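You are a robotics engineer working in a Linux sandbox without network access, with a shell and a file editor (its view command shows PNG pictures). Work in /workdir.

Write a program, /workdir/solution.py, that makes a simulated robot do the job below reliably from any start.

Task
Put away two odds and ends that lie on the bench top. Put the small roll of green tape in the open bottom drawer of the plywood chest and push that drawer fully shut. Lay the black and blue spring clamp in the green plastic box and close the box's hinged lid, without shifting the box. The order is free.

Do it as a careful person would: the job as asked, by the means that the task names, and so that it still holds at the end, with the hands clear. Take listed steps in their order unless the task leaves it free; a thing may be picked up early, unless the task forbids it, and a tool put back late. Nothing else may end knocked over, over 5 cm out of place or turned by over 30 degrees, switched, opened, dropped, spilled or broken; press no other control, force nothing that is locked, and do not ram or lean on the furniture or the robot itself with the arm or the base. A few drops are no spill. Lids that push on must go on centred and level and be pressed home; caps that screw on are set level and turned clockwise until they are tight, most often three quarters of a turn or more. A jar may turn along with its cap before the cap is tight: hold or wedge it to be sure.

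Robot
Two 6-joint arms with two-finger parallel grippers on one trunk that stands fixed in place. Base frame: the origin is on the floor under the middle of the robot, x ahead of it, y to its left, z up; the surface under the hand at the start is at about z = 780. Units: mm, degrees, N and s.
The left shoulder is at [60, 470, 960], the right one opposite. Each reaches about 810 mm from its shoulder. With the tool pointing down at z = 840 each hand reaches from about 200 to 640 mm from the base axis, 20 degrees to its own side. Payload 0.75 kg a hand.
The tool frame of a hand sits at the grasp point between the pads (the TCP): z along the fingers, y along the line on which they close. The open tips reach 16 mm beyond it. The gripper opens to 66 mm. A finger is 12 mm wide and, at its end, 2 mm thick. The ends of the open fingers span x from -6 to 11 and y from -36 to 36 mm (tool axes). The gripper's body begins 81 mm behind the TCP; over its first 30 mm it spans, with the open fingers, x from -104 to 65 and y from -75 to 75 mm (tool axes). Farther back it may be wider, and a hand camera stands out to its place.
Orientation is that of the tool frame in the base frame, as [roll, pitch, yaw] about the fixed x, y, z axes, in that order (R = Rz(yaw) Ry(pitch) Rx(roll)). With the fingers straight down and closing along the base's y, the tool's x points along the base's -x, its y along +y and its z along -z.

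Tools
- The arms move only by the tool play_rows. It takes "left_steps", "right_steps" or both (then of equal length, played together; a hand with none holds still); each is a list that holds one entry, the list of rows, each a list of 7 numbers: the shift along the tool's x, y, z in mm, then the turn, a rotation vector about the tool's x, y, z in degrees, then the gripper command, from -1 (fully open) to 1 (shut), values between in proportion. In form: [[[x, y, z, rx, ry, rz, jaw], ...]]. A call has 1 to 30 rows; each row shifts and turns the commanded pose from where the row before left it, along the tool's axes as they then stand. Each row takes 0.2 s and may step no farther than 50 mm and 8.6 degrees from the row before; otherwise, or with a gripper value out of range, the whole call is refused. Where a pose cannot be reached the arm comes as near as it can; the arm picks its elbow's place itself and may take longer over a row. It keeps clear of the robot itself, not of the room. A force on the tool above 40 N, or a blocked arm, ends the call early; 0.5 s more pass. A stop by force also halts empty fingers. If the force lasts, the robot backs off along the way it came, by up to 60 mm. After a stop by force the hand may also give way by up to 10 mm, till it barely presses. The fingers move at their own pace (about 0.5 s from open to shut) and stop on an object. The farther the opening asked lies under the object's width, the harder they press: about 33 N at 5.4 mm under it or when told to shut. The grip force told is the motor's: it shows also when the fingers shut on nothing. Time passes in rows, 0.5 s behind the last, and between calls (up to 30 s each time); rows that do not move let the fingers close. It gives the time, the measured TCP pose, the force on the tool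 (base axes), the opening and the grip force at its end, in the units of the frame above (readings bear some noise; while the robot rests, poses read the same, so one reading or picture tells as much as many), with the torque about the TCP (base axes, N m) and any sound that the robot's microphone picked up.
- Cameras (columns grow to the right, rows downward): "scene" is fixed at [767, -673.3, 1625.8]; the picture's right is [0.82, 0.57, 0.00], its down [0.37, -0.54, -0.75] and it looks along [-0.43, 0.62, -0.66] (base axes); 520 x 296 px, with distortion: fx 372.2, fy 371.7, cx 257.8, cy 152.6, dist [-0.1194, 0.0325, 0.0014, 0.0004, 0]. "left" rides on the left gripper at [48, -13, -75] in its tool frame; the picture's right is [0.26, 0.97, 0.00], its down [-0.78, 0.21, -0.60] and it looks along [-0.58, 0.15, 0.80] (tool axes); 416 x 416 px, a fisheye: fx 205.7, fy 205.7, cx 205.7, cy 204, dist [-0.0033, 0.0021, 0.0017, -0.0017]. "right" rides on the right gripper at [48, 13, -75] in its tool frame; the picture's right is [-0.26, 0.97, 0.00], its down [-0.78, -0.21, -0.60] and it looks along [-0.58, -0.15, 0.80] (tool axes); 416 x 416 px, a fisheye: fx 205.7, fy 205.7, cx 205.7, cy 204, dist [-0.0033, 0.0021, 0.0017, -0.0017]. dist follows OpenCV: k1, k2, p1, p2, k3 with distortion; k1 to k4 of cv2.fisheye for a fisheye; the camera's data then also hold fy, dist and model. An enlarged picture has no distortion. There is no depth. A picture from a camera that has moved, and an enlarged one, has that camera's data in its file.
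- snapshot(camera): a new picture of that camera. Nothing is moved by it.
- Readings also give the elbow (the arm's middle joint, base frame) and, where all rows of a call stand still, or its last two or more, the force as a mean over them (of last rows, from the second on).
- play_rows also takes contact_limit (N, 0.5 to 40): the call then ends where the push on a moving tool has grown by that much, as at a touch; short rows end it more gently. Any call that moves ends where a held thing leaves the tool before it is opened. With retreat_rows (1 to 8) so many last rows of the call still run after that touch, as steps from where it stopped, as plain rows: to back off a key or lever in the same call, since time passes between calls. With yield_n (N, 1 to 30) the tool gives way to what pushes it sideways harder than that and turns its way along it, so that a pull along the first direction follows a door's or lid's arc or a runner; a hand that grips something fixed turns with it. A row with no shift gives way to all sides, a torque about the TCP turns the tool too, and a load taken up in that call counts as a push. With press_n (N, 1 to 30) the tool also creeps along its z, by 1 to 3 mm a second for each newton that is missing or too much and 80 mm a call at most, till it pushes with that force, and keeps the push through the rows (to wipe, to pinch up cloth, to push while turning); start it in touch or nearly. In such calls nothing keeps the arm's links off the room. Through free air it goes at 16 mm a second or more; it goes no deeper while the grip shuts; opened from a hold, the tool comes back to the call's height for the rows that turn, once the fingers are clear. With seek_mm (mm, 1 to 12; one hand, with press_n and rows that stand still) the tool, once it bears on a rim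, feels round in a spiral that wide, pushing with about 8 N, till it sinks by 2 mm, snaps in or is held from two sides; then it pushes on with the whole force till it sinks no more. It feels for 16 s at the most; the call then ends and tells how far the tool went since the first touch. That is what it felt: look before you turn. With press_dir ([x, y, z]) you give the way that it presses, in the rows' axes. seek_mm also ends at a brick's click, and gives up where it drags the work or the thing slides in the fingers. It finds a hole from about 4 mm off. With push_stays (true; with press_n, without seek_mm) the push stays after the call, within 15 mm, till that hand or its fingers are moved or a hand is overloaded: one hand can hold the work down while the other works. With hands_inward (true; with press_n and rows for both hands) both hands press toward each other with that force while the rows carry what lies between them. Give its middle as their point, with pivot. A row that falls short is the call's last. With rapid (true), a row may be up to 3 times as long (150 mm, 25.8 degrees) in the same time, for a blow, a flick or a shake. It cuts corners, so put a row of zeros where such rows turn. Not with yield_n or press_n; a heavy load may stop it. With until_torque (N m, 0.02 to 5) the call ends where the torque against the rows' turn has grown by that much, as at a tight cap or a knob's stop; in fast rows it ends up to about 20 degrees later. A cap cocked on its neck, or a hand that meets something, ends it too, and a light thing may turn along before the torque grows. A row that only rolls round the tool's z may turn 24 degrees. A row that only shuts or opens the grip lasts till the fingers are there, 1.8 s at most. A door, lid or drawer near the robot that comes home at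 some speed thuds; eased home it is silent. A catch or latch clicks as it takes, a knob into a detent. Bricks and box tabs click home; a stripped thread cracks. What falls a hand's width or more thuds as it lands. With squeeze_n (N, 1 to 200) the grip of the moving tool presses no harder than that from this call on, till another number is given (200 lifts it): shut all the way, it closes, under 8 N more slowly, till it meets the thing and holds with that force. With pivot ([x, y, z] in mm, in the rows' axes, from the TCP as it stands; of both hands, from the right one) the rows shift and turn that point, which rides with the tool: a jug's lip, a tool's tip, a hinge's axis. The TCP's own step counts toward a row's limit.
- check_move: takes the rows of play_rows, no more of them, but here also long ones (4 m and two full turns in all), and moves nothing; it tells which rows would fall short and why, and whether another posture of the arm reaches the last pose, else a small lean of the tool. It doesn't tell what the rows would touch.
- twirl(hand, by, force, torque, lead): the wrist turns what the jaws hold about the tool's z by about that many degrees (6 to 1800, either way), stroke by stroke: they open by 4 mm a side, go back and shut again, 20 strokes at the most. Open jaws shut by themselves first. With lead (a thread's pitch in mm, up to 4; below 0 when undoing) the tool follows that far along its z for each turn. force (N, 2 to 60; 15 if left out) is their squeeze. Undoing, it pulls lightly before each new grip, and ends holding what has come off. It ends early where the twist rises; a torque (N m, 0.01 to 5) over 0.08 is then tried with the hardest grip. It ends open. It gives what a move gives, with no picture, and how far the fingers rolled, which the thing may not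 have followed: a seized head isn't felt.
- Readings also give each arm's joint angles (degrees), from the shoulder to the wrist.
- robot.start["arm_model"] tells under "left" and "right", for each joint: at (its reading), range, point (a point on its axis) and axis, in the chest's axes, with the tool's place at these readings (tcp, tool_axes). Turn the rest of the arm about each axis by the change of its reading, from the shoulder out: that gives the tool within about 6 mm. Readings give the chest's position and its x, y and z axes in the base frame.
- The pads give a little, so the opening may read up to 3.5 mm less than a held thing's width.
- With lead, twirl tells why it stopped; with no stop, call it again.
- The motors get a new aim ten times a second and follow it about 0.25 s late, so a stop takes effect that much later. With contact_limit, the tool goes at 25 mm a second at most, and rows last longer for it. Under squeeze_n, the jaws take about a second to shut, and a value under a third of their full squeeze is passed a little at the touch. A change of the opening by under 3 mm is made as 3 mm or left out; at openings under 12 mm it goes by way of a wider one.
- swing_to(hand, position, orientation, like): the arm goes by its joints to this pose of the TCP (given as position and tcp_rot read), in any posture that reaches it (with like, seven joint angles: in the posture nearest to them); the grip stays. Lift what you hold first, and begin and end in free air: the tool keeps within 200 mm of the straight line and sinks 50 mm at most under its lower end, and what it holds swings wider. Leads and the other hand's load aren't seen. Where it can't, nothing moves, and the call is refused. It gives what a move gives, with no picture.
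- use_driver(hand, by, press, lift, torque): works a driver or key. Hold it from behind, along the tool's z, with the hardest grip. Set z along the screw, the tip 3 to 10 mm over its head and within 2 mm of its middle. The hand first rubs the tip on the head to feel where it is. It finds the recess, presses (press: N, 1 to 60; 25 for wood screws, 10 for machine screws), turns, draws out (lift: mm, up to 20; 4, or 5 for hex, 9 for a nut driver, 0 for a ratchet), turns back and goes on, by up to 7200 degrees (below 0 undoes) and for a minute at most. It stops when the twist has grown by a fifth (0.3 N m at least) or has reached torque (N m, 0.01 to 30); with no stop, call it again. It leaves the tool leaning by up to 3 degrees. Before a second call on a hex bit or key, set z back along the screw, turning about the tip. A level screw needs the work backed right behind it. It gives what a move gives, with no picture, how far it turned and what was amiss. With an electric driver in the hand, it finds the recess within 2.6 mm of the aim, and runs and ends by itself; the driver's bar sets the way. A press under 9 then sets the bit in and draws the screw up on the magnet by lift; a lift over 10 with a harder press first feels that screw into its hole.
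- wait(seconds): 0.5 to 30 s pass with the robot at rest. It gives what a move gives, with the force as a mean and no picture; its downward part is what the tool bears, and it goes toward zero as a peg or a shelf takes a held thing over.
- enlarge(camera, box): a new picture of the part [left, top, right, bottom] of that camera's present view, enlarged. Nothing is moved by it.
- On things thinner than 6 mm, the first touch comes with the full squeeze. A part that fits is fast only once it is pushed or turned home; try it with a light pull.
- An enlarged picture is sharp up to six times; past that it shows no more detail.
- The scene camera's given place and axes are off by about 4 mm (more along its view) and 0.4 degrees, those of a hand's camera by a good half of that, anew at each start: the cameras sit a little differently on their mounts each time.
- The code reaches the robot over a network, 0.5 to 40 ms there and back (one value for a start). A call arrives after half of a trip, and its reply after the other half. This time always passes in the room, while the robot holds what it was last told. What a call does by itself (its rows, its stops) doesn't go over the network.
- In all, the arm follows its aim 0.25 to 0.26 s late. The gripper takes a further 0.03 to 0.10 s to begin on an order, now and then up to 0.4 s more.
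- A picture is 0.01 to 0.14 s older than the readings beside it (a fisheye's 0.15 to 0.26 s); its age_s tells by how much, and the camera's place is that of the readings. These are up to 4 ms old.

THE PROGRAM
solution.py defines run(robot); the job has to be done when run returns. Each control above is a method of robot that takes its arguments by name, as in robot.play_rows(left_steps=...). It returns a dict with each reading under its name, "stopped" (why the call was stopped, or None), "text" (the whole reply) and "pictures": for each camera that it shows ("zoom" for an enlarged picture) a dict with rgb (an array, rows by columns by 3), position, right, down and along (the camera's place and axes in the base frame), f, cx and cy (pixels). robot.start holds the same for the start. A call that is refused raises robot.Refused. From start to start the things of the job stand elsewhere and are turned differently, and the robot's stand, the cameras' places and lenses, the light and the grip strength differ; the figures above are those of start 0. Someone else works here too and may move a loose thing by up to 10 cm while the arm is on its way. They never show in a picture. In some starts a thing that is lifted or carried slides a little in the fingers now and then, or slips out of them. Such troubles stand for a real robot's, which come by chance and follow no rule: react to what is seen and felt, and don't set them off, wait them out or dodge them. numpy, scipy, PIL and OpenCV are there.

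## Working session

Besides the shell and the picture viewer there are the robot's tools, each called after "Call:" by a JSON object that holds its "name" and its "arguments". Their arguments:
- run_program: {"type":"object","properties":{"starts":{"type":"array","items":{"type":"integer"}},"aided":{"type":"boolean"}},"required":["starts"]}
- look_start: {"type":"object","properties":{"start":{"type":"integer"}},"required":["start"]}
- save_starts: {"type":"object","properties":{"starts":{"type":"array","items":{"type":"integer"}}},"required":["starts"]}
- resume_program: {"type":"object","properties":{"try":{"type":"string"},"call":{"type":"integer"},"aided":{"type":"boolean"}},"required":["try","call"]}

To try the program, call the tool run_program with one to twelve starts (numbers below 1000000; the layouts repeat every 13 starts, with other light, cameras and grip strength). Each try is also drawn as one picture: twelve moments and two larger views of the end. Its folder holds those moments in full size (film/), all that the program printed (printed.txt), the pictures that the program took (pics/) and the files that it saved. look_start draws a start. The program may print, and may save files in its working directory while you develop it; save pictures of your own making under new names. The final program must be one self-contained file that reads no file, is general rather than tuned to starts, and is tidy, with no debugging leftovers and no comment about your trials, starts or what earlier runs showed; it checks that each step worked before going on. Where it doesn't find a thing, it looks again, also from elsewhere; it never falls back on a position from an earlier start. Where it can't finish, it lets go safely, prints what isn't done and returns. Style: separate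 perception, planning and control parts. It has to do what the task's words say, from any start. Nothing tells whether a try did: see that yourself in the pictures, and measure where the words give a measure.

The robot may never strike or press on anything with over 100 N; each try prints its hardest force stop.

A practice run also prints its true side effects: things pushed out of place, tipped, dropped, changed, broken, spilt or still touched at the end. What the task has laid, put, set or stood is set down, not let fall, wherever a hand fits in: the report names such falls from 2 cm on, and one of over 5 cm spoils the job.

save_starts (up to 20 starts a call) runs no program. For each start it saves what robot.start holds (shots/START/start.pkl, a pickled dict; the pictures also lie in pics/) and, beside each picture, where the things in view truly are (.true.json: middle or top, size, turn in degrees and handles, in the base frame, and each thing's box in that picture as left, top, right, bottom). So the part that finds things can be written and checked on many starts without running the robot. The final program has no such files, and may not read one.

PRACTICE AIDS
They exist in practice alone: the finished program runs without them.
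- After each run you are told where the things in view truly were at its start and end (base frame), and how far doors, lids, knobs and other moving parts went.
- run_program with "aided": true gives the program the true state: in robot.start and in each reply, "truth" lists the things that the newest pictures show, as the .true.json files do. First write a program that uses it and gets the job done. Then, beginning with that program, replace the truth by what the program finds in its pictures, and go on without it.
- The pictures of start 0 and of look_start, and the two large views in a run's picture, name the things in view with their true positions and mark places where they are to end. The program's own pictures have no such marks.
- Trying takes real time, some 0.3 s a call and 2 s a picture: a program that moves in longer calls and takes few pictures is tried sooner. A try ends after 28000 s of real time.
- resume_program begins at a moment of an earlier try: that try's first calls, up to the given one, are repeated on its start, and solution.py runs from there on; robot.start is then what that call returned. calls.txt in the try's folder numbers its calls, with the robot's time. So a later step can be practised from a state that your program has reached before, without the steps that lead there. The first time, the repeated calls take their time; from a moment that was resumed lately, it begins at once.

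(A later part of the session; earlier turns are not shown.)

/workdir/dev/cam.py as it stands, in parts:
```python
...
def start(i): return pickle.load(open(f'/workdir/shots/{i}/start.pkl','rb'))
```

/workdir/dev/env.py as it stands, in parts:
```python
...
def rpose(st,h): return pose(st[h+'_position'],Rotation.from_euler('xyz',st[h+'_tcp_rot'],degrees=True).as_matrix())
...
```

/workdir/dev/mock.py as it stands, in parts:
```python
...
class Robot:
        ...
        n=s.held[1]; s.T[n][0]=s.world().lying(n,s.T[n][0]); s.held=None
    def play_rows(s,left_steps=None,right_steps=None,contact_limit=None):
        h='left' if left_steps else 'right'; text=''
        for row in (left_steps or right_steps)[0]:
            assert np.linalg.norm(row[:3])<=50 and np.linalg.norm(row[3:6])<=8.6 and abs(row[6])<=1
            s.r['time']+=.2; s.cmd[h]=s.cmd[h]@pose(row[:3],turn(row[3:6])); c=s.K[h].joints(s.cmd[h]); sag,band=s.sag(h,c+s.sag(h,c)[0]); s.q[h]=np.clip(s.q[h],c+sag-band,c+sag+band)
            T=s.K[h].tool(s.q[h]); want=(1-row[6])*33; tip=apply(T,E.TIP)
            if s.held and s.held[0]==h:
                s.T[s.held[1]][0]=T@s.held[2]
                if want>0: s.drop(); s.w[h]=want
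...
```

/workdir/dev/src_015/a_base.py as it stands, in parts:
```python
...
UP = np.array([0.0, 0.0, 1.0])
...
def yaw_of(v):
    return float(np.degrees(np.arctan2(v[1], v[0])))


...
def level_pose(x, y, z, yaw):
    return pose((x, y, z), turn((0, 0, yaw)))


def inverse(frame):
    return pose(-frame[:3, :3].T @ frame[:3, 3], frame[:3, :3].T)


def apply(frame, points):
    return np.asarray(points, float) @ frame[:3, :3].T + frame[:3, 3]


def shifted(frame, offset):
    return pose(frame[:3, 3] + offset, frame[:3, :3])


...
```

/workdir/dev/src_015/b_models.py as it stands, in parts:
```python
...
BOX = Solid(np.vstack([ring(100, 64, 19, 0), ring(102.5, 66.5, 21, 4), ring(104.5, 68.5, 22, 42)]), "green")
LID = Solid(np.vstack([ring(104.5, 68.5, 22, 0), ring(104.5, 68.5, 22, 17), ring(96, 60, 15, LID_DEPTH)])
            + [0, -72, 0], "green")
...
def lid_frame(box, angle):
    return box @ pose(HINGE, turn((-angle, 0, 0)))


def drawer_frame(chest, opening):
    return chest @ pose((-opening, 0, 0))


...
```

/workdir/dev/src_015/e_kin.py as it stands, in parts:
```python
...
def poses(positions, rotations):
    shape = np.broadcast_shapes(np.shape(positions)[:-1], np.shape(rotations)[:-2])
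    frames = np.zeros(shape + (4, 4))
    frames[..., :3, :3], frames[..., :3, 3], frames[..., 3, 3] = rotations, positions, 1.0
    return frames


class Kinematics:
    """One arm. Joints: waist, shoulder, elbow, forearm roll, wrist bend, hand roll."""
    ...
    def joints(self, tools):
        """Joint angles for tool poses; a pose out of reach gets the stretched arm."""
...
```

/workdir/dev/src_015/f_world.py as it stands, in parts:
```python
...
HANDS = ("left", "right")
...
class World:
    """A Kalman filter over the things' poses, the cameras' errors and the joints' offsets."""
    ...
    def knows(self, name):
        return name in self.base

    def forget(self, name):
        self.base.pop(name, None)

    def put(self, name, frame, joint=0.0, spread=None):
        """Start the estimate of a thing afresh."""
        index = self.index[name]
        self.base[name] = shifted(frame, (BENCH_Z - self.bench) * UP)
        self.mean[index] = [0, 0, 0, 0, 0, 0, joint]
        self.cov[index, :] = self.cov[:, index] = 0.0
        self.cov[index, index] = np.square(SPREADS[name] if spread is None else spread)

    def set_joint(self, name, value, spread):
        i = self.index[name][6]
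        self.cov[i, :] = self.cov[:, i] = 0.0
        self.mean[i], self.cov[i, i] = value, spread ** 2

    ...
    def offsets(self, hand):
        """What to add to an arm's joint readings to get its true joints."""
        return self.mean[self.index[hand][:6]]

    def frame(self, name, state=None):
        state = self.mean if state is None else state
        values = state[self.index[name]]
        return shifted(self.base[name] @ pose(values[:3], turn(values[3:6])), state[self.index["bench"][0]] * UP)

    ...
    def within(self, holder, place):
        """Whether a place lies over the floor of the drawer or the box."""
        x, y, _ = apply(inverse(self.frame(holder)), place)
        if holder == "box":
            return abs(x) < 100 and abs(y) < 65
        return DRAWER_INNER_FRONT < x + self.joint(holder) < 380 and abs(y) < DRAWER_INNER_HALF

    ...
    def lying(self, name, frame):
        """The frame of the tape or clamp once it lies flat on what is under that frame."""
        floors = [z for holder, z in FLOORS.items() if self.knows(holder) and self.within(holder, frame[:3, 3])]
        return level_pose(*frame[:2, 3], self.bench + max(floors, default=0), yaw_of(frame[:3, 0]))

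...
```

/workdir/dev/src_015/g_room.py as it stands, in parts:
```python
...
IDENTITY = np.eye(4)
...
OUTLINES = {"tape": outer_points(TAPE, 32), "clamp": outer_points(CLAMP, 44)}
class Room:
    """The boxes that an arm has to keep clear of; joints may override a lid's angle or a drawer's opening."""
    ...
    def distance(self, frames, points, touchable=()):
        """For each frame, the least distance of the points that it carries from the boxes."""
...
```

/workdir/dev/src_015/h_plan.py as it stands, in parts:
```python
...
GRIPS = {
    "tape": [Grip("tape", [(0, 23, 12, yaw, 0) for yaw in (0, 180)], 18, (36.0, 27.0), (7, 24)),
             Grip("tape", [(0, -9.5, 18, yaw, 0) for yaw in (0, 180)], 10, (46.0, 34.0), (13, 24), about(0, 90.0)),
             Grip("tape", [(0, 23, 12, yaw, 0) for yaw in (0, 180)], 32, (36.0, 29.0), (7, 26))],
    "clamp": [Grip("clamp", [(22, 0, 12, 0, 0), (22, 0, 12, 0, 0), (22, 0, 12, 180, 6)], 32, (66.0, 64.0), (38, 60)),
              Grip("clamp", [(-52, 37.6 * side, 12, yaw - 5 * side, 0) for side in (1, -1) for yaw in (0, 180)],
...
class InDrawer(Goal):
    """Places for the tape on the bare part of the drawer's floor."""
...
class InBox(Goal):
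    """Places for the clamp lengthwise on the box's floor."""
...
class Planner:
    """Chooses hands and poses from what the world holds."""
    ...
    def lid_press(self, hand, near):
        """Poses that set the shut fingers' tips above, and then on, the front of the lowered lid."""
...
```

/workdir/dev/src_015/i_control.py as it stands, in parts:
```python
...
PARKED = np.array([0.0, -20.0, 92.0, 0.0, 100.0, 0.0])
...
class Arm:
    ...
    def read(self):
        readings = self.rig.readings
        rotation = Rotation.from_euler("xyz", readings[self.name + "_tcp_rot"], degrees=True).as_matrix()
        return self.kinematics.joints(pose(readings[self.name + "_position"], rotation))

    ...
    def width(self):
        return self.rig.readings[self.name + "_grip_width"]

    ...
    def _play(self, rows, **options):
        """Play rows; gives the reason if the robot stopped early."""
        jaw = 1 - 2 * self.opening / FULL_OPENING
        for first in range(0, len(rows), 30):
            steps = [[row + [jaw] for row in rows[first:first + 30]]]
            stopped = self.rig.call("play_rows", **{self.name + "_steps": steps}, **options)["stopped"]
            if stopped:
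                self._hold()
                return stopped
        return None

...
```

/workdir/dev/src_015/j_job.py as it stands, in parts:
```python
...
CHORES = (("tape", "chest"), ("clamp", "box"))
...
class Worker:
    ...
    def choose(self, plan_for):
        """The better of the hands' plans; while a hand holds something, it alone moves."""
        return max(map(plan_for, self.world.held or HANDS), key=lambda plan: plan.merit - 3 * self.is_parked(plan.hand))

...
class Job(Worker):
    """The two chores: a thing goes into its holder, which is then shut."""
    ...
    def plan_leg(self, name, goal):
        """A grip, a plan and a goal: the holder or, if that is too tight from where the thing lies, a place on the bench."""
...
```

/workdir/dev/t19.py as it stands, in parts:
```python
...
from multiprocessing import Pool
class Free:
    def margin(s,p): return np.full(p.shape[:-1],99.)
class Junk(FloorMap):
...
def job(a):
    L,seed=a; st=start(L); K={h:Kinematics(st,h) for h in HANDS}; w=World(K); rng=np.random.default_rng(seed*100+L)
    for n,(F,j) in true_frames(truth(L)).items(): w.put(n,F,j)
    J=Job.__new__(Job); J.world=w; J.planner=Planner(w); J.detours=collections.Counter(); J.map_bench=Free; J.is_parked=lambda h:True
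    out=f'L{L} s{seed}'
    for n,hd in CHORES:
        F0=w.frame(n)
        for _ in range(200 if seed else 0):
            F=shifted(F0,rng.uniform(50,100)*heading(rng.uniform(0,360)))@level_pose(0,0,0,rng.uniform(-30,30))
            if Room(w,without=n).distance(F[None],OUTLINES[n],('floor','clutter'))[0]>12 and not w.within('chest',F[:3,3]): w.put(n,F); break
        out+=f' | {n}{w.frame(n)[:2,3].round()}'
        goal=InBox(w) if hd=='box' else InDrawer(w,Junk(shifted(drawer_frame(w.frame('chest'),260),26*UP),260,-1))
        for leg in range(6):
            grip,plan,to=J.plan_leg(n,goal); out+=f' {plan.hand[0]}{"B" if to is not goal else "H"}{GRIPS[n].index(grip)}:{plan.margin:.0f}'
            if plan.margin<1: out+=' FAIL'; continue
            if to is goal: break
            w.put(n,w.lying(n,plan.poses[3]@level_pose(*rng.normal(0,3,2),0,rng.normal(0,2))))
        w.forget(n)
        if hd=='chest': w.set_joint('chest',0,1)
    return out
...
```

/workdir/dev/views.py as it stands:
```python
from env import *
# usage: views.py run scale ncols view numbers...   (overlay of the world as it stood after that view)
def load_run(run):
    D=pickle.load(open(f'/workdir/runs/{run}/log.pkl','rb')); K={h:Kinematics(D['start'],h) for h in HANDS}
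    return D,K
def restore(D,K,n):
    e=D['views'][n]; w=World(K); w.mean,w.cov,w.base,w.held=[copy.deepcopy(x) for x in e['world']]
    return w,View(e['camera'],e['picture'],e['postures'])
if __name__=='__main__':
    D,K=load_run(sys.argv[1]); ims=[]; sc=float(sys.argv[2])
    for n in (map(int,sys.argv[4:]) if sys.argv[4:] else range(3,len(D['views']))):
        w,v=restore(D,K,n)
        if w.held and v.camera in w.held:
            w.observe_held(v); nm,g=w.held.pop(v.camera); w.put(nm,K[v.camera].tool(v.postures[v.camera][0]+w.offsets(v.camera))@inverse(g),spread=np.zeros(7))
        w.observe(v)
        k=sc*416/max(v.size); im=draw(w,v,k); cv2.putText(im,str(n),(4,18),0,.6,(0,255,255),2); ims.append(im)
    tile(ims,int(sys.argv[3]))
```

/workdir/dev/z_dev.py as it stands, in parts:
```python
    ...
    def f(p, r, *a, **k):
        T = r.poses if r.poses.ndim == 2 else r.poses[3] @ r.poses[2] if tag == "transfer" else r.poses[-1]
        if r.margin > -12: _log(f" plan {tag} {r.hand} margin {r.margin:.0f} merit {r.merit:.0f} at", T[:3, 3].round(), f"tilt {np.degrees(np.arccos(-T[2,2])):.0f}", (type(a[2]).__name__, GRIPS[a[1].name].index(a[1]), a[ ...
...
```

```bash
cd /workdir/dev && export OMP_NUM_THREADS=1; cat > t22.py <<'EOF'
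from views import *
rows=[]
for r in sorted(glob.glob('/workdir/runs/01[3458]_*')):
    r=r.split('/')[-1]; D,K=load_run(r); C=D['calls']
    for i,(tool,k,rep,arms) in enumerate(C[:-1]):
        if tool!='play_rows': continue
        h='left' if 'left_steps' in k else 'right'; st=k[h+'_steps'][0]
        if len(st)==1 and st[0][6]==1 and rep[h+'_grip_width']>5:
            e=[v for v in D['views'] if v['call']>i][0]; w,_=restore(D,K,D['views'].index(e)) if False else restore(D,K,[n for n,v in enumerate(D['views']) if v['call']<=i][-1])
            T=K[h].tool(K[h].joints(rpose(rep,h))+w.offsets(h)); nm='clamp' if rep[h+'_grip_width']>30 else 'tape'
            G=inverse(w.frame(nm))@T if w.knows(nm) else np.eye(4); nx=C[i+1][2]
            rows.append((nm,r,h[0],rep[h+'_grip_width'],rep[h+'_grasp_force'],bool(nx.get('stopped')),G[:3,3],G[0,2],G[1,2],G[0,0],nx[h+'_grip_width']))
cl=[x for x in rows if x[0]=='clamp']
print(len(cl),'clamp takes',len(rows)-len(cl),'tape takes; tape slips',sum(x[5] for x in rows if x[0]=='tape'))
for x in cl:
    if x[5] or x[1][9:] in('50','51','62','42'): print(x[1],x[2],'w %.1f F %.1f'%x[3:5],'SLIP' if x[5] else 'ok  ',x[6],'zx %.2f zy %.2f xx %.1f'%x[7:10],x[10])
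ok=[x for x in cl if not x[5]]
for nm,f in(('w',lambda x:x[3]),('F',lambda x:x[4]),('x',lambda x:x[6][0]),('y',lambda x:x[6][1]),('z',lambda x:x[6][2]),('zx',lambda x:100*x[7]),('zy',lambda x:100*x[8])): print(nm,np.percentile([f(x) for x in ok],[0,10,50,90,100]))
EOF
python t22.py; grep -h -E "held v|SETBACK" ../runs/018_start51/log.txt ../runs/018_start62/log.txt | cut -c1-90
```

```text
[12 34s]  held v6 True [ 0.1  0.9 -0.3] [-0.5 -0.  -0. ]
[15 45s]  held v7 True [-0.2  0.1  0.4] [-0.8  0.7 -0. ]
[42 134s] SETBACK the left arm was stopped (stopped in row 7 (left hand): the held thing l
[42 134s] SETBACK the clamp isn't in the hand
[49 165s] SETBACK the clamp has been moved
[60 224s] SETBACK the right arm was stopped (stopped in row 7 (right hand): the held thing
[60 224s] SETBACK the clamp isn't in the hand
[74 273s] SETBACK the left arm was stopped (stopped in row 6 (left hand): the held thing l
[74 273s] SETBACK the clamp isn't in the hand
[90 317s]  held v27 True [-0.1  0.7  0.4] [-0.4 -0.7  0.8]
[93 331s]  held v28 True [-0.6 -0.2 -0.3] [ 0.6 -2.4 -0.1]
[109 365s]  held v32 True [-0.4  3.2  2.9] [-0.2 -0.8  1.8]
[111 373s]  held v33 True [ 0.1  0.9 -0.5] [-0.2 -4.3 -0.5]
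[111 373s] SETBACK the clamp has slid in the fingers
[112 373s]  held v34 True [-0.   0.1  0.1] [0. 0. 0.]
[114 375s]  held v35 True [ 0.2 -0.4 -0.2] [ 0.1 -0.2 -0.1]
[11 29s]  held v6 True [-0.2  2.  -0.1] [0.5 0.9 0. ]
[14 40s]  held v7 True [-0.2  0.3  0. ] [0.2 0.1 0. ]
[38 112s] SETBACK the left arm was stopped (stopped in row 7 (left hand): the held thing l
[38 112s] SETBACK the clamp isn't in the hand
[50 130s]  held v15 True [ 0.2 -0.1  0.3] [0.1 0.3 0.2]
[51 133s] SETBACK the left arm was stopped (stopped in row 6 (left hand): the held thing l
[51 133s] SETBACK the clamp isn't in the hand
[62 149s]  held v19 True [ 0.4 -0.7  0.5] [-0.1  0.1  0.2]
[65 160s]  held v20 True [-1.1 -0.5 -2. ] [-3.7 -5.5 -0.3]
[65 160s] SETBACK the clamp has slid in the fingers
[66 160s]  held v21 True [-0.1 -0.1 -0.1] [-0.3  0.1 -0.1]
[68 162s]  held v22 True [0.4 0.3 0.1] [ 1.5 -0.5  0.3]Traceback (most recent call last):
  File "/workdir/dev/t22.py", line 12, in <module>
    rows.append((nm,r,h[0],rep[h+'_grip_width'],rep[h+'_grasp_force'],bool(nx.get('stopped')),G[:3,3],G[0,2],G[1,2],G[0,0],nx[h+'_grip_width']))
                                                                                                                           ~~^^^^^^^^^^^^^^^^^
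KeyError: 'left_grip_width'
```

```bash
cd /workdir/dev && export OMP_NUM_THREADS=1 && sed -i "s/nx\[h+'_grip_width'\]/nx.get(h+'_grip_width')/" t22.py && python t22.py
```

```text
75 clamp takes 58 tape takes; tape slips 1
015_start42 l w 54.0 F 32.8 SLIP [19.6 -1.2 23.9] zx 0.34 zy 0.01 xx -0.9 0.0
015_start42 l w 54.0 F 33.2 ok   [17.9  1.  22.6] zx 0.32 zy 0.01 xx -0.9 54.0
015_start42 r w 53.3 F 33.0 ok   [21.   0.4 22. ] zx -0.03 zy 0.04 xx 1.0 53.3
015_start50 l w 53.1 F 32.9 SLIP [25.7 -1.2 23.8] zx -0.32 zy 0.07 xx 0.9 0.0
015_start50 l w 53.1 F 33.0 SLIP [25.2 -1.8 24.1] zx -0.31 zy 0.07 xx 1.0 0.0
015_start50 r w 52.5 F 33.2 ok   [25.3  0.9 22.7] zx -0.40 zy 0.02 xx 0.9 52.5
018_start51 l w 54.2 F 25.1 SLIP [17.6 -0.4 19.6] zx 0.20 zy -0.02 xx 1.0 0.0
018_start51 l w 53.4 F 25.3 SLIP [21.9  0.2 21.8] zx -0.18 zy 0.03 xx 1.0 0.0
018_start51 l w 53.8 F 25.0 ok   [23.5  0.1 21.8] zx -0.25 zy -0.02 xx 1.0 53.8
018_start51 r w 53.0 F 24.7 ok   [19.8  2.1 22. ] zx -0.05 zy -0.01 xx 1.0 53.0
018_start62 l w 53.6 F 30.1 SLIP [21.3 -0.4 21.1] zx -0.07 zy -0.01 xx 1.0 0.0
018_start62 l w 53.6 F 30.2 ok   [20.5  0.1 20.8] zx -0.04 zy -0.01 xx 1.0 53.6
018_start62 l w 53.6 F 29.5 ok   [23.  -0.6 21.1] zx -0.06 zy 0.01 xx 1.0 53.6
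w [52.5 53.1 53.5 54.  54.8]
F [21.8 23.7 31.2 33.1 33.6]
x [ 0.  14.5 20.4 25.1 29.8]
y [-2.4 -1.7 -0.2  1.2  2.4]
z [ 0.  19.9 22.  23.9 27.7]
zx [-53.5 -37.3  -2.4  49.4  53.9]
zy [-10.1  -3.2   1.    6.5  10.3]
```

```bash
cd /workdir/dev && export OMP_NUM_THREADS=1 && cat > t23.py <<'EOF'
from env import *
from multiprocessing import Pool
src=open('t19.py').read(); exec(src[src.index('class Free'):src.index('def job')])
def job(seed):
    rng=np.random.default_rng(seed); st=start(0); K={h:Kinematics(st,h) for h in HANDS}; w=World(K)
    while True:
        w.base.clear(); w.put('chest',level_pose(rng.choice([754,804]),rng.choice([-150,-100,0,50,100,150,200]),780,0),260)
        ty=rng.uniform(90,420); cy=ty-rng.uniform(-20,200); B=level_pose(rng.uniform(290,415),cy-rng.uniform(200,320),780,rng.uniform(0,360))
        pts=np.vstack([BOX.corners,apply(lid_frame(IDENTITY,100),LID.corners)])
        if Room(w).distance(B[None],np.vstack([pts,(pts+np.roll(pts,7,0))/2]),('floor','clutter'))[0]<2: continue
        w.put('box',B,105); ok=True
        for n,F in(('tape',level_pose(rng.uniform(280,490),ty,780,0)),('clamp',level_pose(rng.uniform(260,470),cy,780,rng.uniform(0,360)))):
            ok&=Room(w).distance(F[None],OUTLINES[n],('floor','clutter'))[0]>15 and not w.within('chest',F[:3,3]) and not w.within('box',F[:3,3]); w.put(n,F)
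        if ok: break
    J=Job.__new__(Job); J.world=w; J.planner=P=Planner(w); J.detours=collections.Counter(); J.map_bench=Free; J.is_parked=lambda h:True
    out=f'{seed} ch{w.frame("chest")[:2,3].round()} box{B[:2,3].round()}{yaw_of(B[:3,0]):.0f}'; worst=99
    for n,hd in CHORES:
        out+=f' |{n[0]}{w.frame(n)[:2,3].round()}'
        goal=InBox(w) if hd=='box' else InDrawer(w,Junk(shifted(drawer_frame(w.frame('chest'),260),26*UP),260,-1))
        for leg in range(4):
            grip,plan,to=J.plan_leg(n,goal); out+=f' {plan.hand[0]}{"B" if to is not goal else "H"}{GRIPS[n].index(grip)}:{plan.margin:.0f}'; worst=min(worst,plan.margin)
            if plan.margin<1 or to is goal: break
            w.put(n,w.lying(n,plan.poses[3]@level_pose(*rng.normal(0,3,2),0,rng.normal(0,2))))
        else: worst=-9
        w.forget(n)
        for p in ([J.choose(P.drawer_push)] if hd=='chest' else [J.choose(P.lid_push),J.choose(lambda h:P.lid_press(h,PARKED))]): out+=f' {p.hand[0]}{p.margin:.0f}'; worst=min(worst,p.margin)
        w.set_joint('chest',0,1)
    return worst,out
R=[]
for wv,o in Pool(2).imap(job,range(int(sys.argv[1]),int(sys.argv[2]))):
    R.append(wv)
    if wv<4: print(o,flush=True)
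print(len(R),'worst margins',np.percentile(R,[0,10,50]))
EOF
time timeout 560 python t23.py 0 40
```

```text
0 ch[804. 100.] box[407. -67.]1 |t[460. 331.] lB0:32 lB0:32 lB0:32 lB0:32 l14 |c[267. 231.] lH0:7 l30 r31
1 ch[ 804. -100.] box[ 355. -264.]-136 |t[443. 143.] lB0:26 rB0:32 rB0:32 rB0:32 r7 |c[389. -50.] rH0:13 r29 r31
2 ch[ 804. -100.] box[ 301. -243.]-98 |t[319. 189.] lB0:26 rB0:26 rB0:26 rB0:26 r15 |c[272.  29.] rH0:13 r26 r31
3 ch[ 804. -150.] box[ 363. -199.]156 |t[381. 168.] lB0:25 rH0:3 r21 |c[294.  12.] rH0:13 r27 r30
4 ch[804. 150.] box[ 358. -332.]172 |t[370. 148.] lB0:32 lH0:5 l22 |c[426. -24.] rH0:12 r3 r31
7 ch[804. 100.] box[318.  -1.]-46 |t[281. 386.] lB0:32 lB0:32 lB0:32 lB0:32 l14 |c[432. 235.] lH0:13 l30 r31
11 ch[ 804. -150.] box[ 368. -300.]-176 |t[419. 133.] lB0:32 lB0:32 rH0:1 r22 |c[318. -56.] rH0:13 r20 r31
12 ch[804.  50.] box[ 325. -132.]-19 |t[478. 274.] lB0:32 lB0:32 lB0:32 lB0:32 l-0 |c[360.  95.] lB0:8 rH0:9 l30 r30
16 ch[804.   0.] box[ 327. -276.]147 |t[309. 182.] lB0:32 lB0:32 lB0:32 lB0:32 l-25 |c[341.  -9.] rH0:13 r7 r30
real	9m20.015s
user	0m0.420s
sys	0m0.063s
```

```bash
cd /workdir && wc -l src/*.py && cat dev/build.sh
```

```text
   142 src/a_base.py
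    93 src/b_models.py
   186 src/c_camera.py
    77 src/e_kin.py
   388 src/f_world.py
    83 src/f_x_floor.py
   187 src/g_room.py
   290 src/h_plan.py
   178 src/i_control.py
   426 src/j_job.py
  2050 total
#!/bin/sh
cd /workdir; cat src/*.py > solution.py
[ "$1" = dev ] && cat dev/z_dev.py >> solution.py
python -c "import ast;ast.parse(open('/workdir/solution.py').read())" && wc -l solution.py
```

```bash
cd /workdir && cat src/j_job.py
```

```text
# --------------------------------------------------------------------------
# The job
# --------------------------------------------------------------------------

CHORES = (("tape", "chest"), ("clamp", "box"))
UNDONE = {"tape": "the tape isn't in the drawer", "chest": "the drawer isn't shut",
          "clamp": "the clamp isn't in the box", "box": "the box's lid isn't closed"}
PRESS_FORCES = (2, 4, 6, 8, 10, 12, 14, 17, 20, 23, 26, 29, 32, 35)


def grid_on(frame, xs, ys, z):
    return apply(frame, list(itertools.product(xs, ys, [z])))


class Worker:
    """Looking about and getting about, with both arms."""

    def __init__(self, robot):
        self.rig = Rig(robot)
        self.world = World({hand: Kinematics(robot.start, hand) for hand in HANDS})
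        self.planner = Planner(self.world)
        self.arms = {hand: Arm(self.rig, self.world, hand) for hand in HANDS}
        self.fresh = None  # a holder that has just been located, and the camera that saw it
        self.first_views = [self._view(camera, robot.start["pictures"][camera]) for camera in ("scene", *HANDS)]

    def _view(self, camera, picture):
        return View(camera, picture, {hand: (arm.read, arm.width) for hand, arm in self.arms.items()})

    def view(self, camera):
        return self._view(camera, self.rig.call("snapshot", camera=camera)["pictures"][camera])

    def zoom(self, place, size):
        """An enlarged view from the scene camera of about that size round a place, if it is in view."""
        scene = self.first_views[0]
        middle, half = scene.project(place), size / 2 * scene.focal[0] / np.linalg.norm(place - scene.eye)
        box = np.clip([middle - half, middle + half], 0, scene.size).astype(int)
        if np.min(box[1] - box[0]) > half:
            return self._view("scene", self.rig.call("enlarge", camera="scene", box=box.ravel().tolist())["pictures"]["zoom"])
        return None

    def look_at(self, targets, distance=260.0, last_eye=None):
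        """Bring a hand's camera to bear on the targets and take a picture."""
        plan = self.choose(lambda hand: self.planner.viewpoint(hand, targets, self.arms[hand].joints, distance, last_eye))
        if plan.margin < 0:
            return None
        if plan.hand not in self.world.held:
            self.arms[plan.hand].opening = FULL_OPENING
        self.travel(plan.hand, plan.poses)
        return self.view(plan.hand)

    def look_into_drawer(self):
        opening = self.world.joint("chest")
        drawer = drawer_frame(self.world.frame("chest"), opening)
        return self.look_at(grid_on(drawer, np.linspace(80, opening - 50, 3), (-70, 0, 70), DRAWER_FLOOR + 5), 330)

    def landmarks(self, name):
        """Points that a camera should see to make out a thing."""
        frame, joint = self.world.frame(name), self.world.joint(name)
        if name == "box":
            return np.vstack([grid_on(frame, (-112, 112), (-76, 76), 50), grid_on(lid_frame(frame, joint), (-112, 112), [-150], 12)])
        if name == "chest":
            return np.vstack([grid_on(drawer_frame(frame, joint), [-3], (-135, 0, 135), z) for z in (40, DRAWER_TOP + 3)])
        return grid_on(frame, (-25, 25), (-25, 25), 20) if name == "tape" else grid_on(frame, (-75, 60), (-35, 35), 25)

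    def sighted(self, view, name, earlier=()):
        """Take in a view; tells whether the thing shows, where it was or elsewhere."""
        if view is None:
            return False
        world = self.world
        return (world.observe(view).get(name, 0.0) >= GOOD_SUPPORT
                or (name in FLOORS and world.knows(name) and world.recalibrate(view, name))
                or find(world, [view, *earlier], name, tumbled=True)
                or (name == "tape" and world.knows("chest") and tape_in_drawer(world, view)))

    def search_views(self, name):
        """Ever more views in which a thing may show: first of where it was, then of the whole bench."""
        places = [np.array([380.0, y, self.world.bench]) for y in (0, 280, -280)]
        if self.world.knows(name):
            places.sort(key=lambda place: np.linalg.norm(place - self.world.frame(name)[:3, 3]))
            yield self.look_at(self.landmarks(name))
        yield self.view("scene")
        for place in places:
            yield self.zoom(place, 420)
        if name == "tape" and self.world.knows("chest") and self.world.joint("chest") > 150:
            yield self.look_into_drawer()
        for place in places:
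            yield self.look_at(grid_on(pose(place), (-110, 0, 110), (-150, 0, 150), 25), 340)

    def locate(self, name):
        """Look about till the thing shows; what shows only from afar or at a slant is checked from another side."""
        views = []
        for view in filter(None, self.search_views(name)):
            if self.sighted(view, name, views[:1]):
                self.fresh = (name, view.camera) if name in FLOORS else None
                if name in FLOORS or self.in_drawer(name) or (view.camera != "scene" and self.world.lies_flat(name)):
                    return
                second = self.look_at(self.landmarks(name), last_eye=view.eye)
                if second is None or self.sighted(second, name, [view]):
                    return
            views.append(view)
        if name not in FLOORS:
            self.world.forget(name)
        raise Setback(f"the {name} can't be seen")

    def in_drawer(self, name):
        return self.world.knows("chest") and self.world.contains("chest", name)

    def confirm(self, view, name, planned):
        """The motion of a thing from the frame that a plan took for it; a large one calls for a new plan.

        Little of a holder shows from close by, so one that the same camera has just located needn't show again."""
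        fresh, self.fresh = self.fresh, None
        if not self.sighted(view, name) and (name, view.camera) != fresh:
            raise Setback(f"the {name} isn't where it was", name)
        now = self.world.frame(name)
        if name == "tape":
            now = pose(now[:3, 3], Rotation.align_vectors([now[:3, 2]], [planned[:3, 2]])[0].as_matrix() @ planned[:3, :3])
        motion = now @ inverse(planned)
        if np.linalg.norm((now - planned)[:3, 3]) > 22 or np.linalg.norm(turn_vector(motion[:3, :3])) > 7:
            raise Setback(f"the {name} has been moved", None if self.world.lies_flat(name) else name)
        return motion

    def survey(self):
        for view in self.first_views:
            self.world.observe(view)
            for name in THINGS:
                if not self.world.knows(name):
                    find(self.world, [view], name)

    def is_parked(self, hand):
        return np.abs(self.arms[hand].joints - PARKED)[:3].max() < 12

    def choose(self, plan_for):
        """The better of the hands' plans; while a hand holds something, it alone moves."""
        return max(map(plan_for, self.world.held or HANDS), key=lambda plan: plan.merit - 3 * self.is_parked(plan.hand))

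    def mover(self, hand):
        return self.planner.mover(hand, max(self.arms[hand].opening, self.arms[hand].width))

    def go(self, hand, joints):
        arm = self.arms[hand]
        path, lack = self.mover(hand).route(arm.joints, joints)
        if lack > 22:
            raise Setback(f"the {hand} arm has no free way")
        arm.follow(path[1:], 0.75 * BRISK if hand in self.world.held else BRISK)

    def park(self, hand):
        if not self.is_parked(hand):
            self.go(hand, PARKED)

    def travel(self, hand, tool):
        self.park("right" if hand == "left" else "left")
        self.go(hand, self.world.kinematics[hand].joints(tool))

    def withdraw(self, hand):
        """Climb out of whatever tight place the hand is in."""
        arm, mover = self.arms[hand], self.mover(hand)
        if mover.clearance(arm.joints) < 15:
            in_drawer = self.world.knows("chest") and self.world.within("chest", arm.tool[:3, 3])
            height = max(arm.tool[2, 3] + 50, in_drawer * (self.world.bench + DRAWER_TOP + 55))
            arm.slide(mover.way_up(arm.tool, height)[1:], GENTLE)


class Job(Worker):
    """The two chores: a thing goes into its holder, which is then shut."""

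    def __init__(self, robot):
        super().__init__(robot)
        self.drawer_floor = None
        self.grip = None  # the grip that the fingers were last shut in
        self.detours = collections.Counter()
        self.done = set()

    def check_hold(self, hand, widths=(4, 62)):
        """Note it, and raise a setback, if the hand has lost what it held."""
        name, grasp = self.world.held[hand]
        if not widths[0] < self.arms[hand].width < widths[1]:
            del self.world.held[hand]
            self.world.put(name, self.world.lying(name, self.arms[hand].tool @ inverse(grasp)))
            raise Setback(f"the {name} isn't in the hand", name)

    def take(self, grip, plan):
        arm, name, tools, planned = self.arms[plan.hand], grip.name, plan.poses[:2], self.world.frame(grip.name)
        arm.opening = grip.approach
        self.travel(plan.hand, tools[0])
        for share, rest in ((0.48, 12.0), (0.0, 8.0)):
            motion = self.confirm(self.view(plan.hand), name, planned)
            tools, planned = motion @ tools, motion @ planned
            way = (tools[0] - tools[1])[:3, 3]
            arm.slide([shifted(tools[1], (share + 0.35) * way), shifted(tools[1], share * way)], GENTLE)
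            arm.settle(shifted(tools[1], share * way), 2.5, rest)
        self.grip, self.world.held[plan.hand] = grip, (name, plan.poses[2] @ inverse(tools[1]) @ arm.tool)
        self.world.forget(name)
        arm.set_opening(0.0)
        self.check_hold(plan.hand, grip.widths)
        arm.slide(tools[:1], CALM)
        self.check_hold(plan.hand)

    def release(self, hand):
        name, grasp = self.world.held.pop(hand)
        self.world.put(name, self.world.lying(name, self.arms[hand].tool @ inverse(grasp)))
        self.arms[hand].set_opening(self.grip.release)
        self.grip = None

    def set_down(self, goal):
        """Set the held thing down in the goal; tells whether it fits there as it sits in the hand."""
        hand, = self.world.held
        arm, name = self.arms[hand], self.grip.name
        self.world.observe_held(self.view(hand))
        plan = self.planner.transfer(hand, self.grip, goal)
        if plan.margin < 1:
            return False
        grasp, rest = plan.poses[2:]
        planned = self.world.frame(goal.holder) if goal.holder else None
        way = self.planner.mover(hand, self.grip.release).way_up(rest @ grasp, goal.clear_height)
        self.travel(hand, way[-1])
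        self.check_hold(hand)
        view = self.view(hand)
        self.world.observe_held(view)
        if np.abs(apply(inverse(grasp), OUTLINES[name]) - apply(inverse(self.world.held[hand][1]), OUTLINES[name])).max() > 6:
            raise Setback(f"the {name} has slid in the fingers")
        if goal.holder:
            way = self.confirm(view, goal.holder, planned) @ way
        arm.settle(way[-1], 4.0, 40.0)
        arm.slide(way[-2:0:-1], GENTLE)
        self.check_hold(hand)
        arm.settle(way[1], 3.0)
        arm.slide(way[:1], GENTLE)
        self.check_hold(hand)
        self.release(hand)
        arm.slide(way[1:], GENTLE)
        if goal.holder == "chest" or not self.sighted(self.view(hand), name):
            self.locate(name)
        return True

    def goal_in(self, holder):
        if holder == "box":
            return InBox(self.world)
        if self.drawer_floor is None:
            view = self.look_into_drawer()
            if not self.sighted(view, "chest"):
                raise Setback("the inside of the drawer can't be seen", "chest")
            opening = self.world.joint("chest")
            floor = shifted(drawer_frame(self.world.frame("chest"), opening), DRAWER_FLOOR * UP)
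            bounds = (DRAWER_INNER_FRONT, opening), (-DRAWER_INNER_HALF, DRAWER_INNER_HALF)
            self.drawer_floor = FloorMap(self.world, view, floor, *bounds, odd_on_wood)
        return InDrawer(self.world, self.drawer_floor)

    def map_bench(self):
        top = pose(self.world.bench * UP)
        view = self.look_at(grid_on(top, (280, 400), (-130, 0, 130), 5), 360) or self.view("scene")
        self.world.observe(view)
        return FloorMap(self.world, view, top, *RELAY_AREA, odd_on_bench)

    def plan_leg(self, name, goal):
        """A grip, a plan and a goal: the holder or, if that is too tight from where the thing lies, a place on the bench."""
        def plan(grip, to):
            return self.choose(lambda hand: self.planner.transfer(hand, grip, to))

        direct = plan(GRIPS[name][0], goal)
        if direct.margin >= max(5 - 2 * self.detours[name], 1):
            return GRIPS[name][0], direct, goal
        self.detours[name] += 1
        bench, legs = OnBench(self.world, name, self.map_bench(), self.planner.onward(name, goal)), []
        for grip in GRIPS[name]:
            direct, relay = plan(grip, goal), plan(grip, bench)
            legs += [(direct.margin, (grip, direct, goal)), (relay.margin - 2, (grip, relay, bench))]
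            if max(direct.margin, relay.margin - 2) >= 3:
                break
        return max(legs, key=lambda leg: leg[0])[1]

    def carry(self, name, holder):
        """One leg of a thing's way into its holder; what doesn't fit in as it is held goes back onto the bench."""
        goal = leg_goal = self.goal_in(holder)
        if not self.world.held:
            grip, plan, leg_goal = self.plan_leg(name, goal)
            if plan.margin < 1:
                raise Setback(f"the {name} is out of reach", name)
            self.take(grip, plan)
        if not self.set_down(leg_goal):
            self.put_back(self.planner.onward(name, goal))

    def put_back(self, onward=None):
        bench = self.map_bench()
        if not (onward and self.set_down(OnBench(self.world, self.grip.name, bench, onward))
                or self.set_down(OnBench(self.world, self.grip.name, bench))):
            raise Setback("there's no room to set things down")

    def stowed(self, name, holder):
        if not self.world.knows(name) or not self.world.contains(holder, name):
            return False
        corners = apply(inverse(self.world.frame(holder)) @ self.world.frame(name), OUTLINES[name])
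        return np.all(np.abs(corners) < (103, 67, 56)) if holder == "box" else corners[:, 2].max() < DRAWER_TOP - 20

    def shut_drawer(self):
        plan = self.choose(self.planner.drawer_push)
        if plan.margin < 1:
            raise Setback("the drawer's front is out of reach", "chest")
        arm, tools, inward = self.arms[plan.hand], plan.poses, self.world.frame("chest")[:3, 0]
        arm.opening, ajar = 0.0, self.world.joint("chest") < 30
        self.travel(plan.hand, tools[0])
        arm.settle(tools[0], 5.0, 40.0)
        try:
            arm.slide([*(tool for tool in tools[1:] if (tools[-1] - tool)[:3, 3] @ inward > 20),
                       shifted(tools[-1], -12 * inward)], CALM, touching=True)
            touched = arm.feel(inward, np.clip(32 - np.linalg.norm(arm.force), 8, 20))
            if ajar or not touched or arm.miss(tools[-1]) @ inward > 8:
                arm.feel(inward, 40)
        finally:
            self.world.set_joint("chest", max(arm.miss(tools[-1]) @ inward, 0), 5)
            arm.slide([shifted(arm.tool, -45 * inward)], CALM)
        self.sighted(self.look_at(self.landmarks("chest"), 300), "chest")
        if self.world.joint("chest") > 4.5:
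            raise Setback("the drawer hasn't gone home", "chest")

    def tip_lid(self):
        plan = self.choose(self.planner.lid_push)
        if plan.margin < 1:
            raise Setback("the lid is out of reach", "box")
        arm, tools, planned = self.arms[plan.hand], plan.poses, self.world.frame("box")
        arm.opening = 0.0
        self.travel(plan.hand, shifted(tools[0], 50 * UP))
        tools = self.confirm(self.view(plan.hand), "box", planned) @ tools
        arm.slide(tools[:1], CALM)
        arm.slide([*tools[1:], shifted(tools[-1], 25 * UP)], GENTLE)
        self.world.set_joint("box", 3, 4)

    def press_lid(self):
        plan = self.choose(lambda hand: self.planner.lid_press(hand, self.arms[hand].joints))
        if plan.margin < 1:
            raise Setback("the lid is out of reach", "box")
        arm, (above, on), planned = self.arms[plan.hand], plan.poses, self.world.frame("box")
        arm.opening = 0.0
        self.travel(plan.hand, above)
        on = self.confirm(self.view(plan.hand), "box", planned) @ on
        if self.world.joint("box") > LID_DOWN:
            raise Setback("the lid hasn't come down", "box")
        arm.slide([shifted(on, 18 * UP)], GENTLE)
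        arm.settle(shifted(on, 18 * UP), 3.0)
        arm.slide([shifted(on, 10 * UP)], 3.0, touching=True)
        arm.press_down(PRESS_FORCES, lambda: self.rig.heard("click"))
        arm.slide([shifted(arm.tool, 40 * UP)], GENTLE)

    def shut_lid(self):
        if self.world.joint("box") > LID_DOWN:
            self.rig.sounds.clear()
            self.tip_lid()
        if not self.rig.heard("click"):
            self.press_lid()
        if not self.rig.heard("click"):
            raise Setback("the lid hasn't clicked shut", "box")

    def recover(self, doubt):
        """After a setback: open a hand that has lost its hold, get clear and look again."""
        for hand in list(self.world.held):
            try:
                self.check_hold(hand)
            except Setback as loss:
                doubt = loss.doubt
        for hand, arm in self.arms.items():
            if self.grip and not self.world.held and arm.opening == 0:
                arm.set_opening(min(max(arm.width + 12, self.grip.release), FULL_OPENING))
            self.withdraw(hand)
        self.grip = self.grip if self.world.held else None
        if doubt:
            self.locate(doubt)

    def advance(self, name, holder):
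        """Do the next step of a chore."""
        for needed in (*FLOORS, name):
            if not (self.world.knows(needed) or needed in self.done or (needed == name and self.world.held)):
                self.locate(needed)
        if self.stowed(name, holder):
            self.done.add(name)
            self.world.forget(name)
        if name in self.done:
            (self.shut_drawer if holder == "chest" else self.shut_lid)()
            self.done.add(holder)
        else:
            self.carry(name, holder)

    def persist(self, step, finished, tries):
        """Repeat a step, recovering from setbacks, till it is finished; gives the last setback."""
        setback, pending = None, False
        for _ in range(tries):
            if finished() and not pending:
                break
            try:
                if pending:
                    self.recover(setback.doubt)
                pending = False
                if not finished():
                    step()
            except Setback as error:
                setback, pending = error, True
        return setback

    def let_go(self):
        """Leave nothing in the hands: on a bare place if there is one, else lowered till it touches."""
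        self.persist(self.put_back, lambda: not self.world.held, 3)
        for hand in list(self.world.held):
            for _ in range(12):
                if self.arms[hand].feel(-UP, 8):
                    break
            self.release(hand)

    def stand_clear(self):
        for hand in HANDS:
            self.withdraw(hand)
            self.park(hand)

    def do(self):
        self.survey()
        setbacks = {}
        for name, holder in 2 * CHORES:
            setbacks[name] = self.persist(lambda: self.advance(name, holder), lambda: holder in self.done, 9)
            self.let_go()
        self.persist(self.stand_clear, lambda: all(map(self.is_parked, HANDS)), 3)
        for name, holder in CHORES:
            if holder not in self.done:
                undone = " and ".join(UNDONE[part] for part in (name, holder) if part not in self.done)
                print(f"Not done: {undone} ({setbacks[name] or 'too many tries'}).")


def run(robot):
    Job(robot).do()
```

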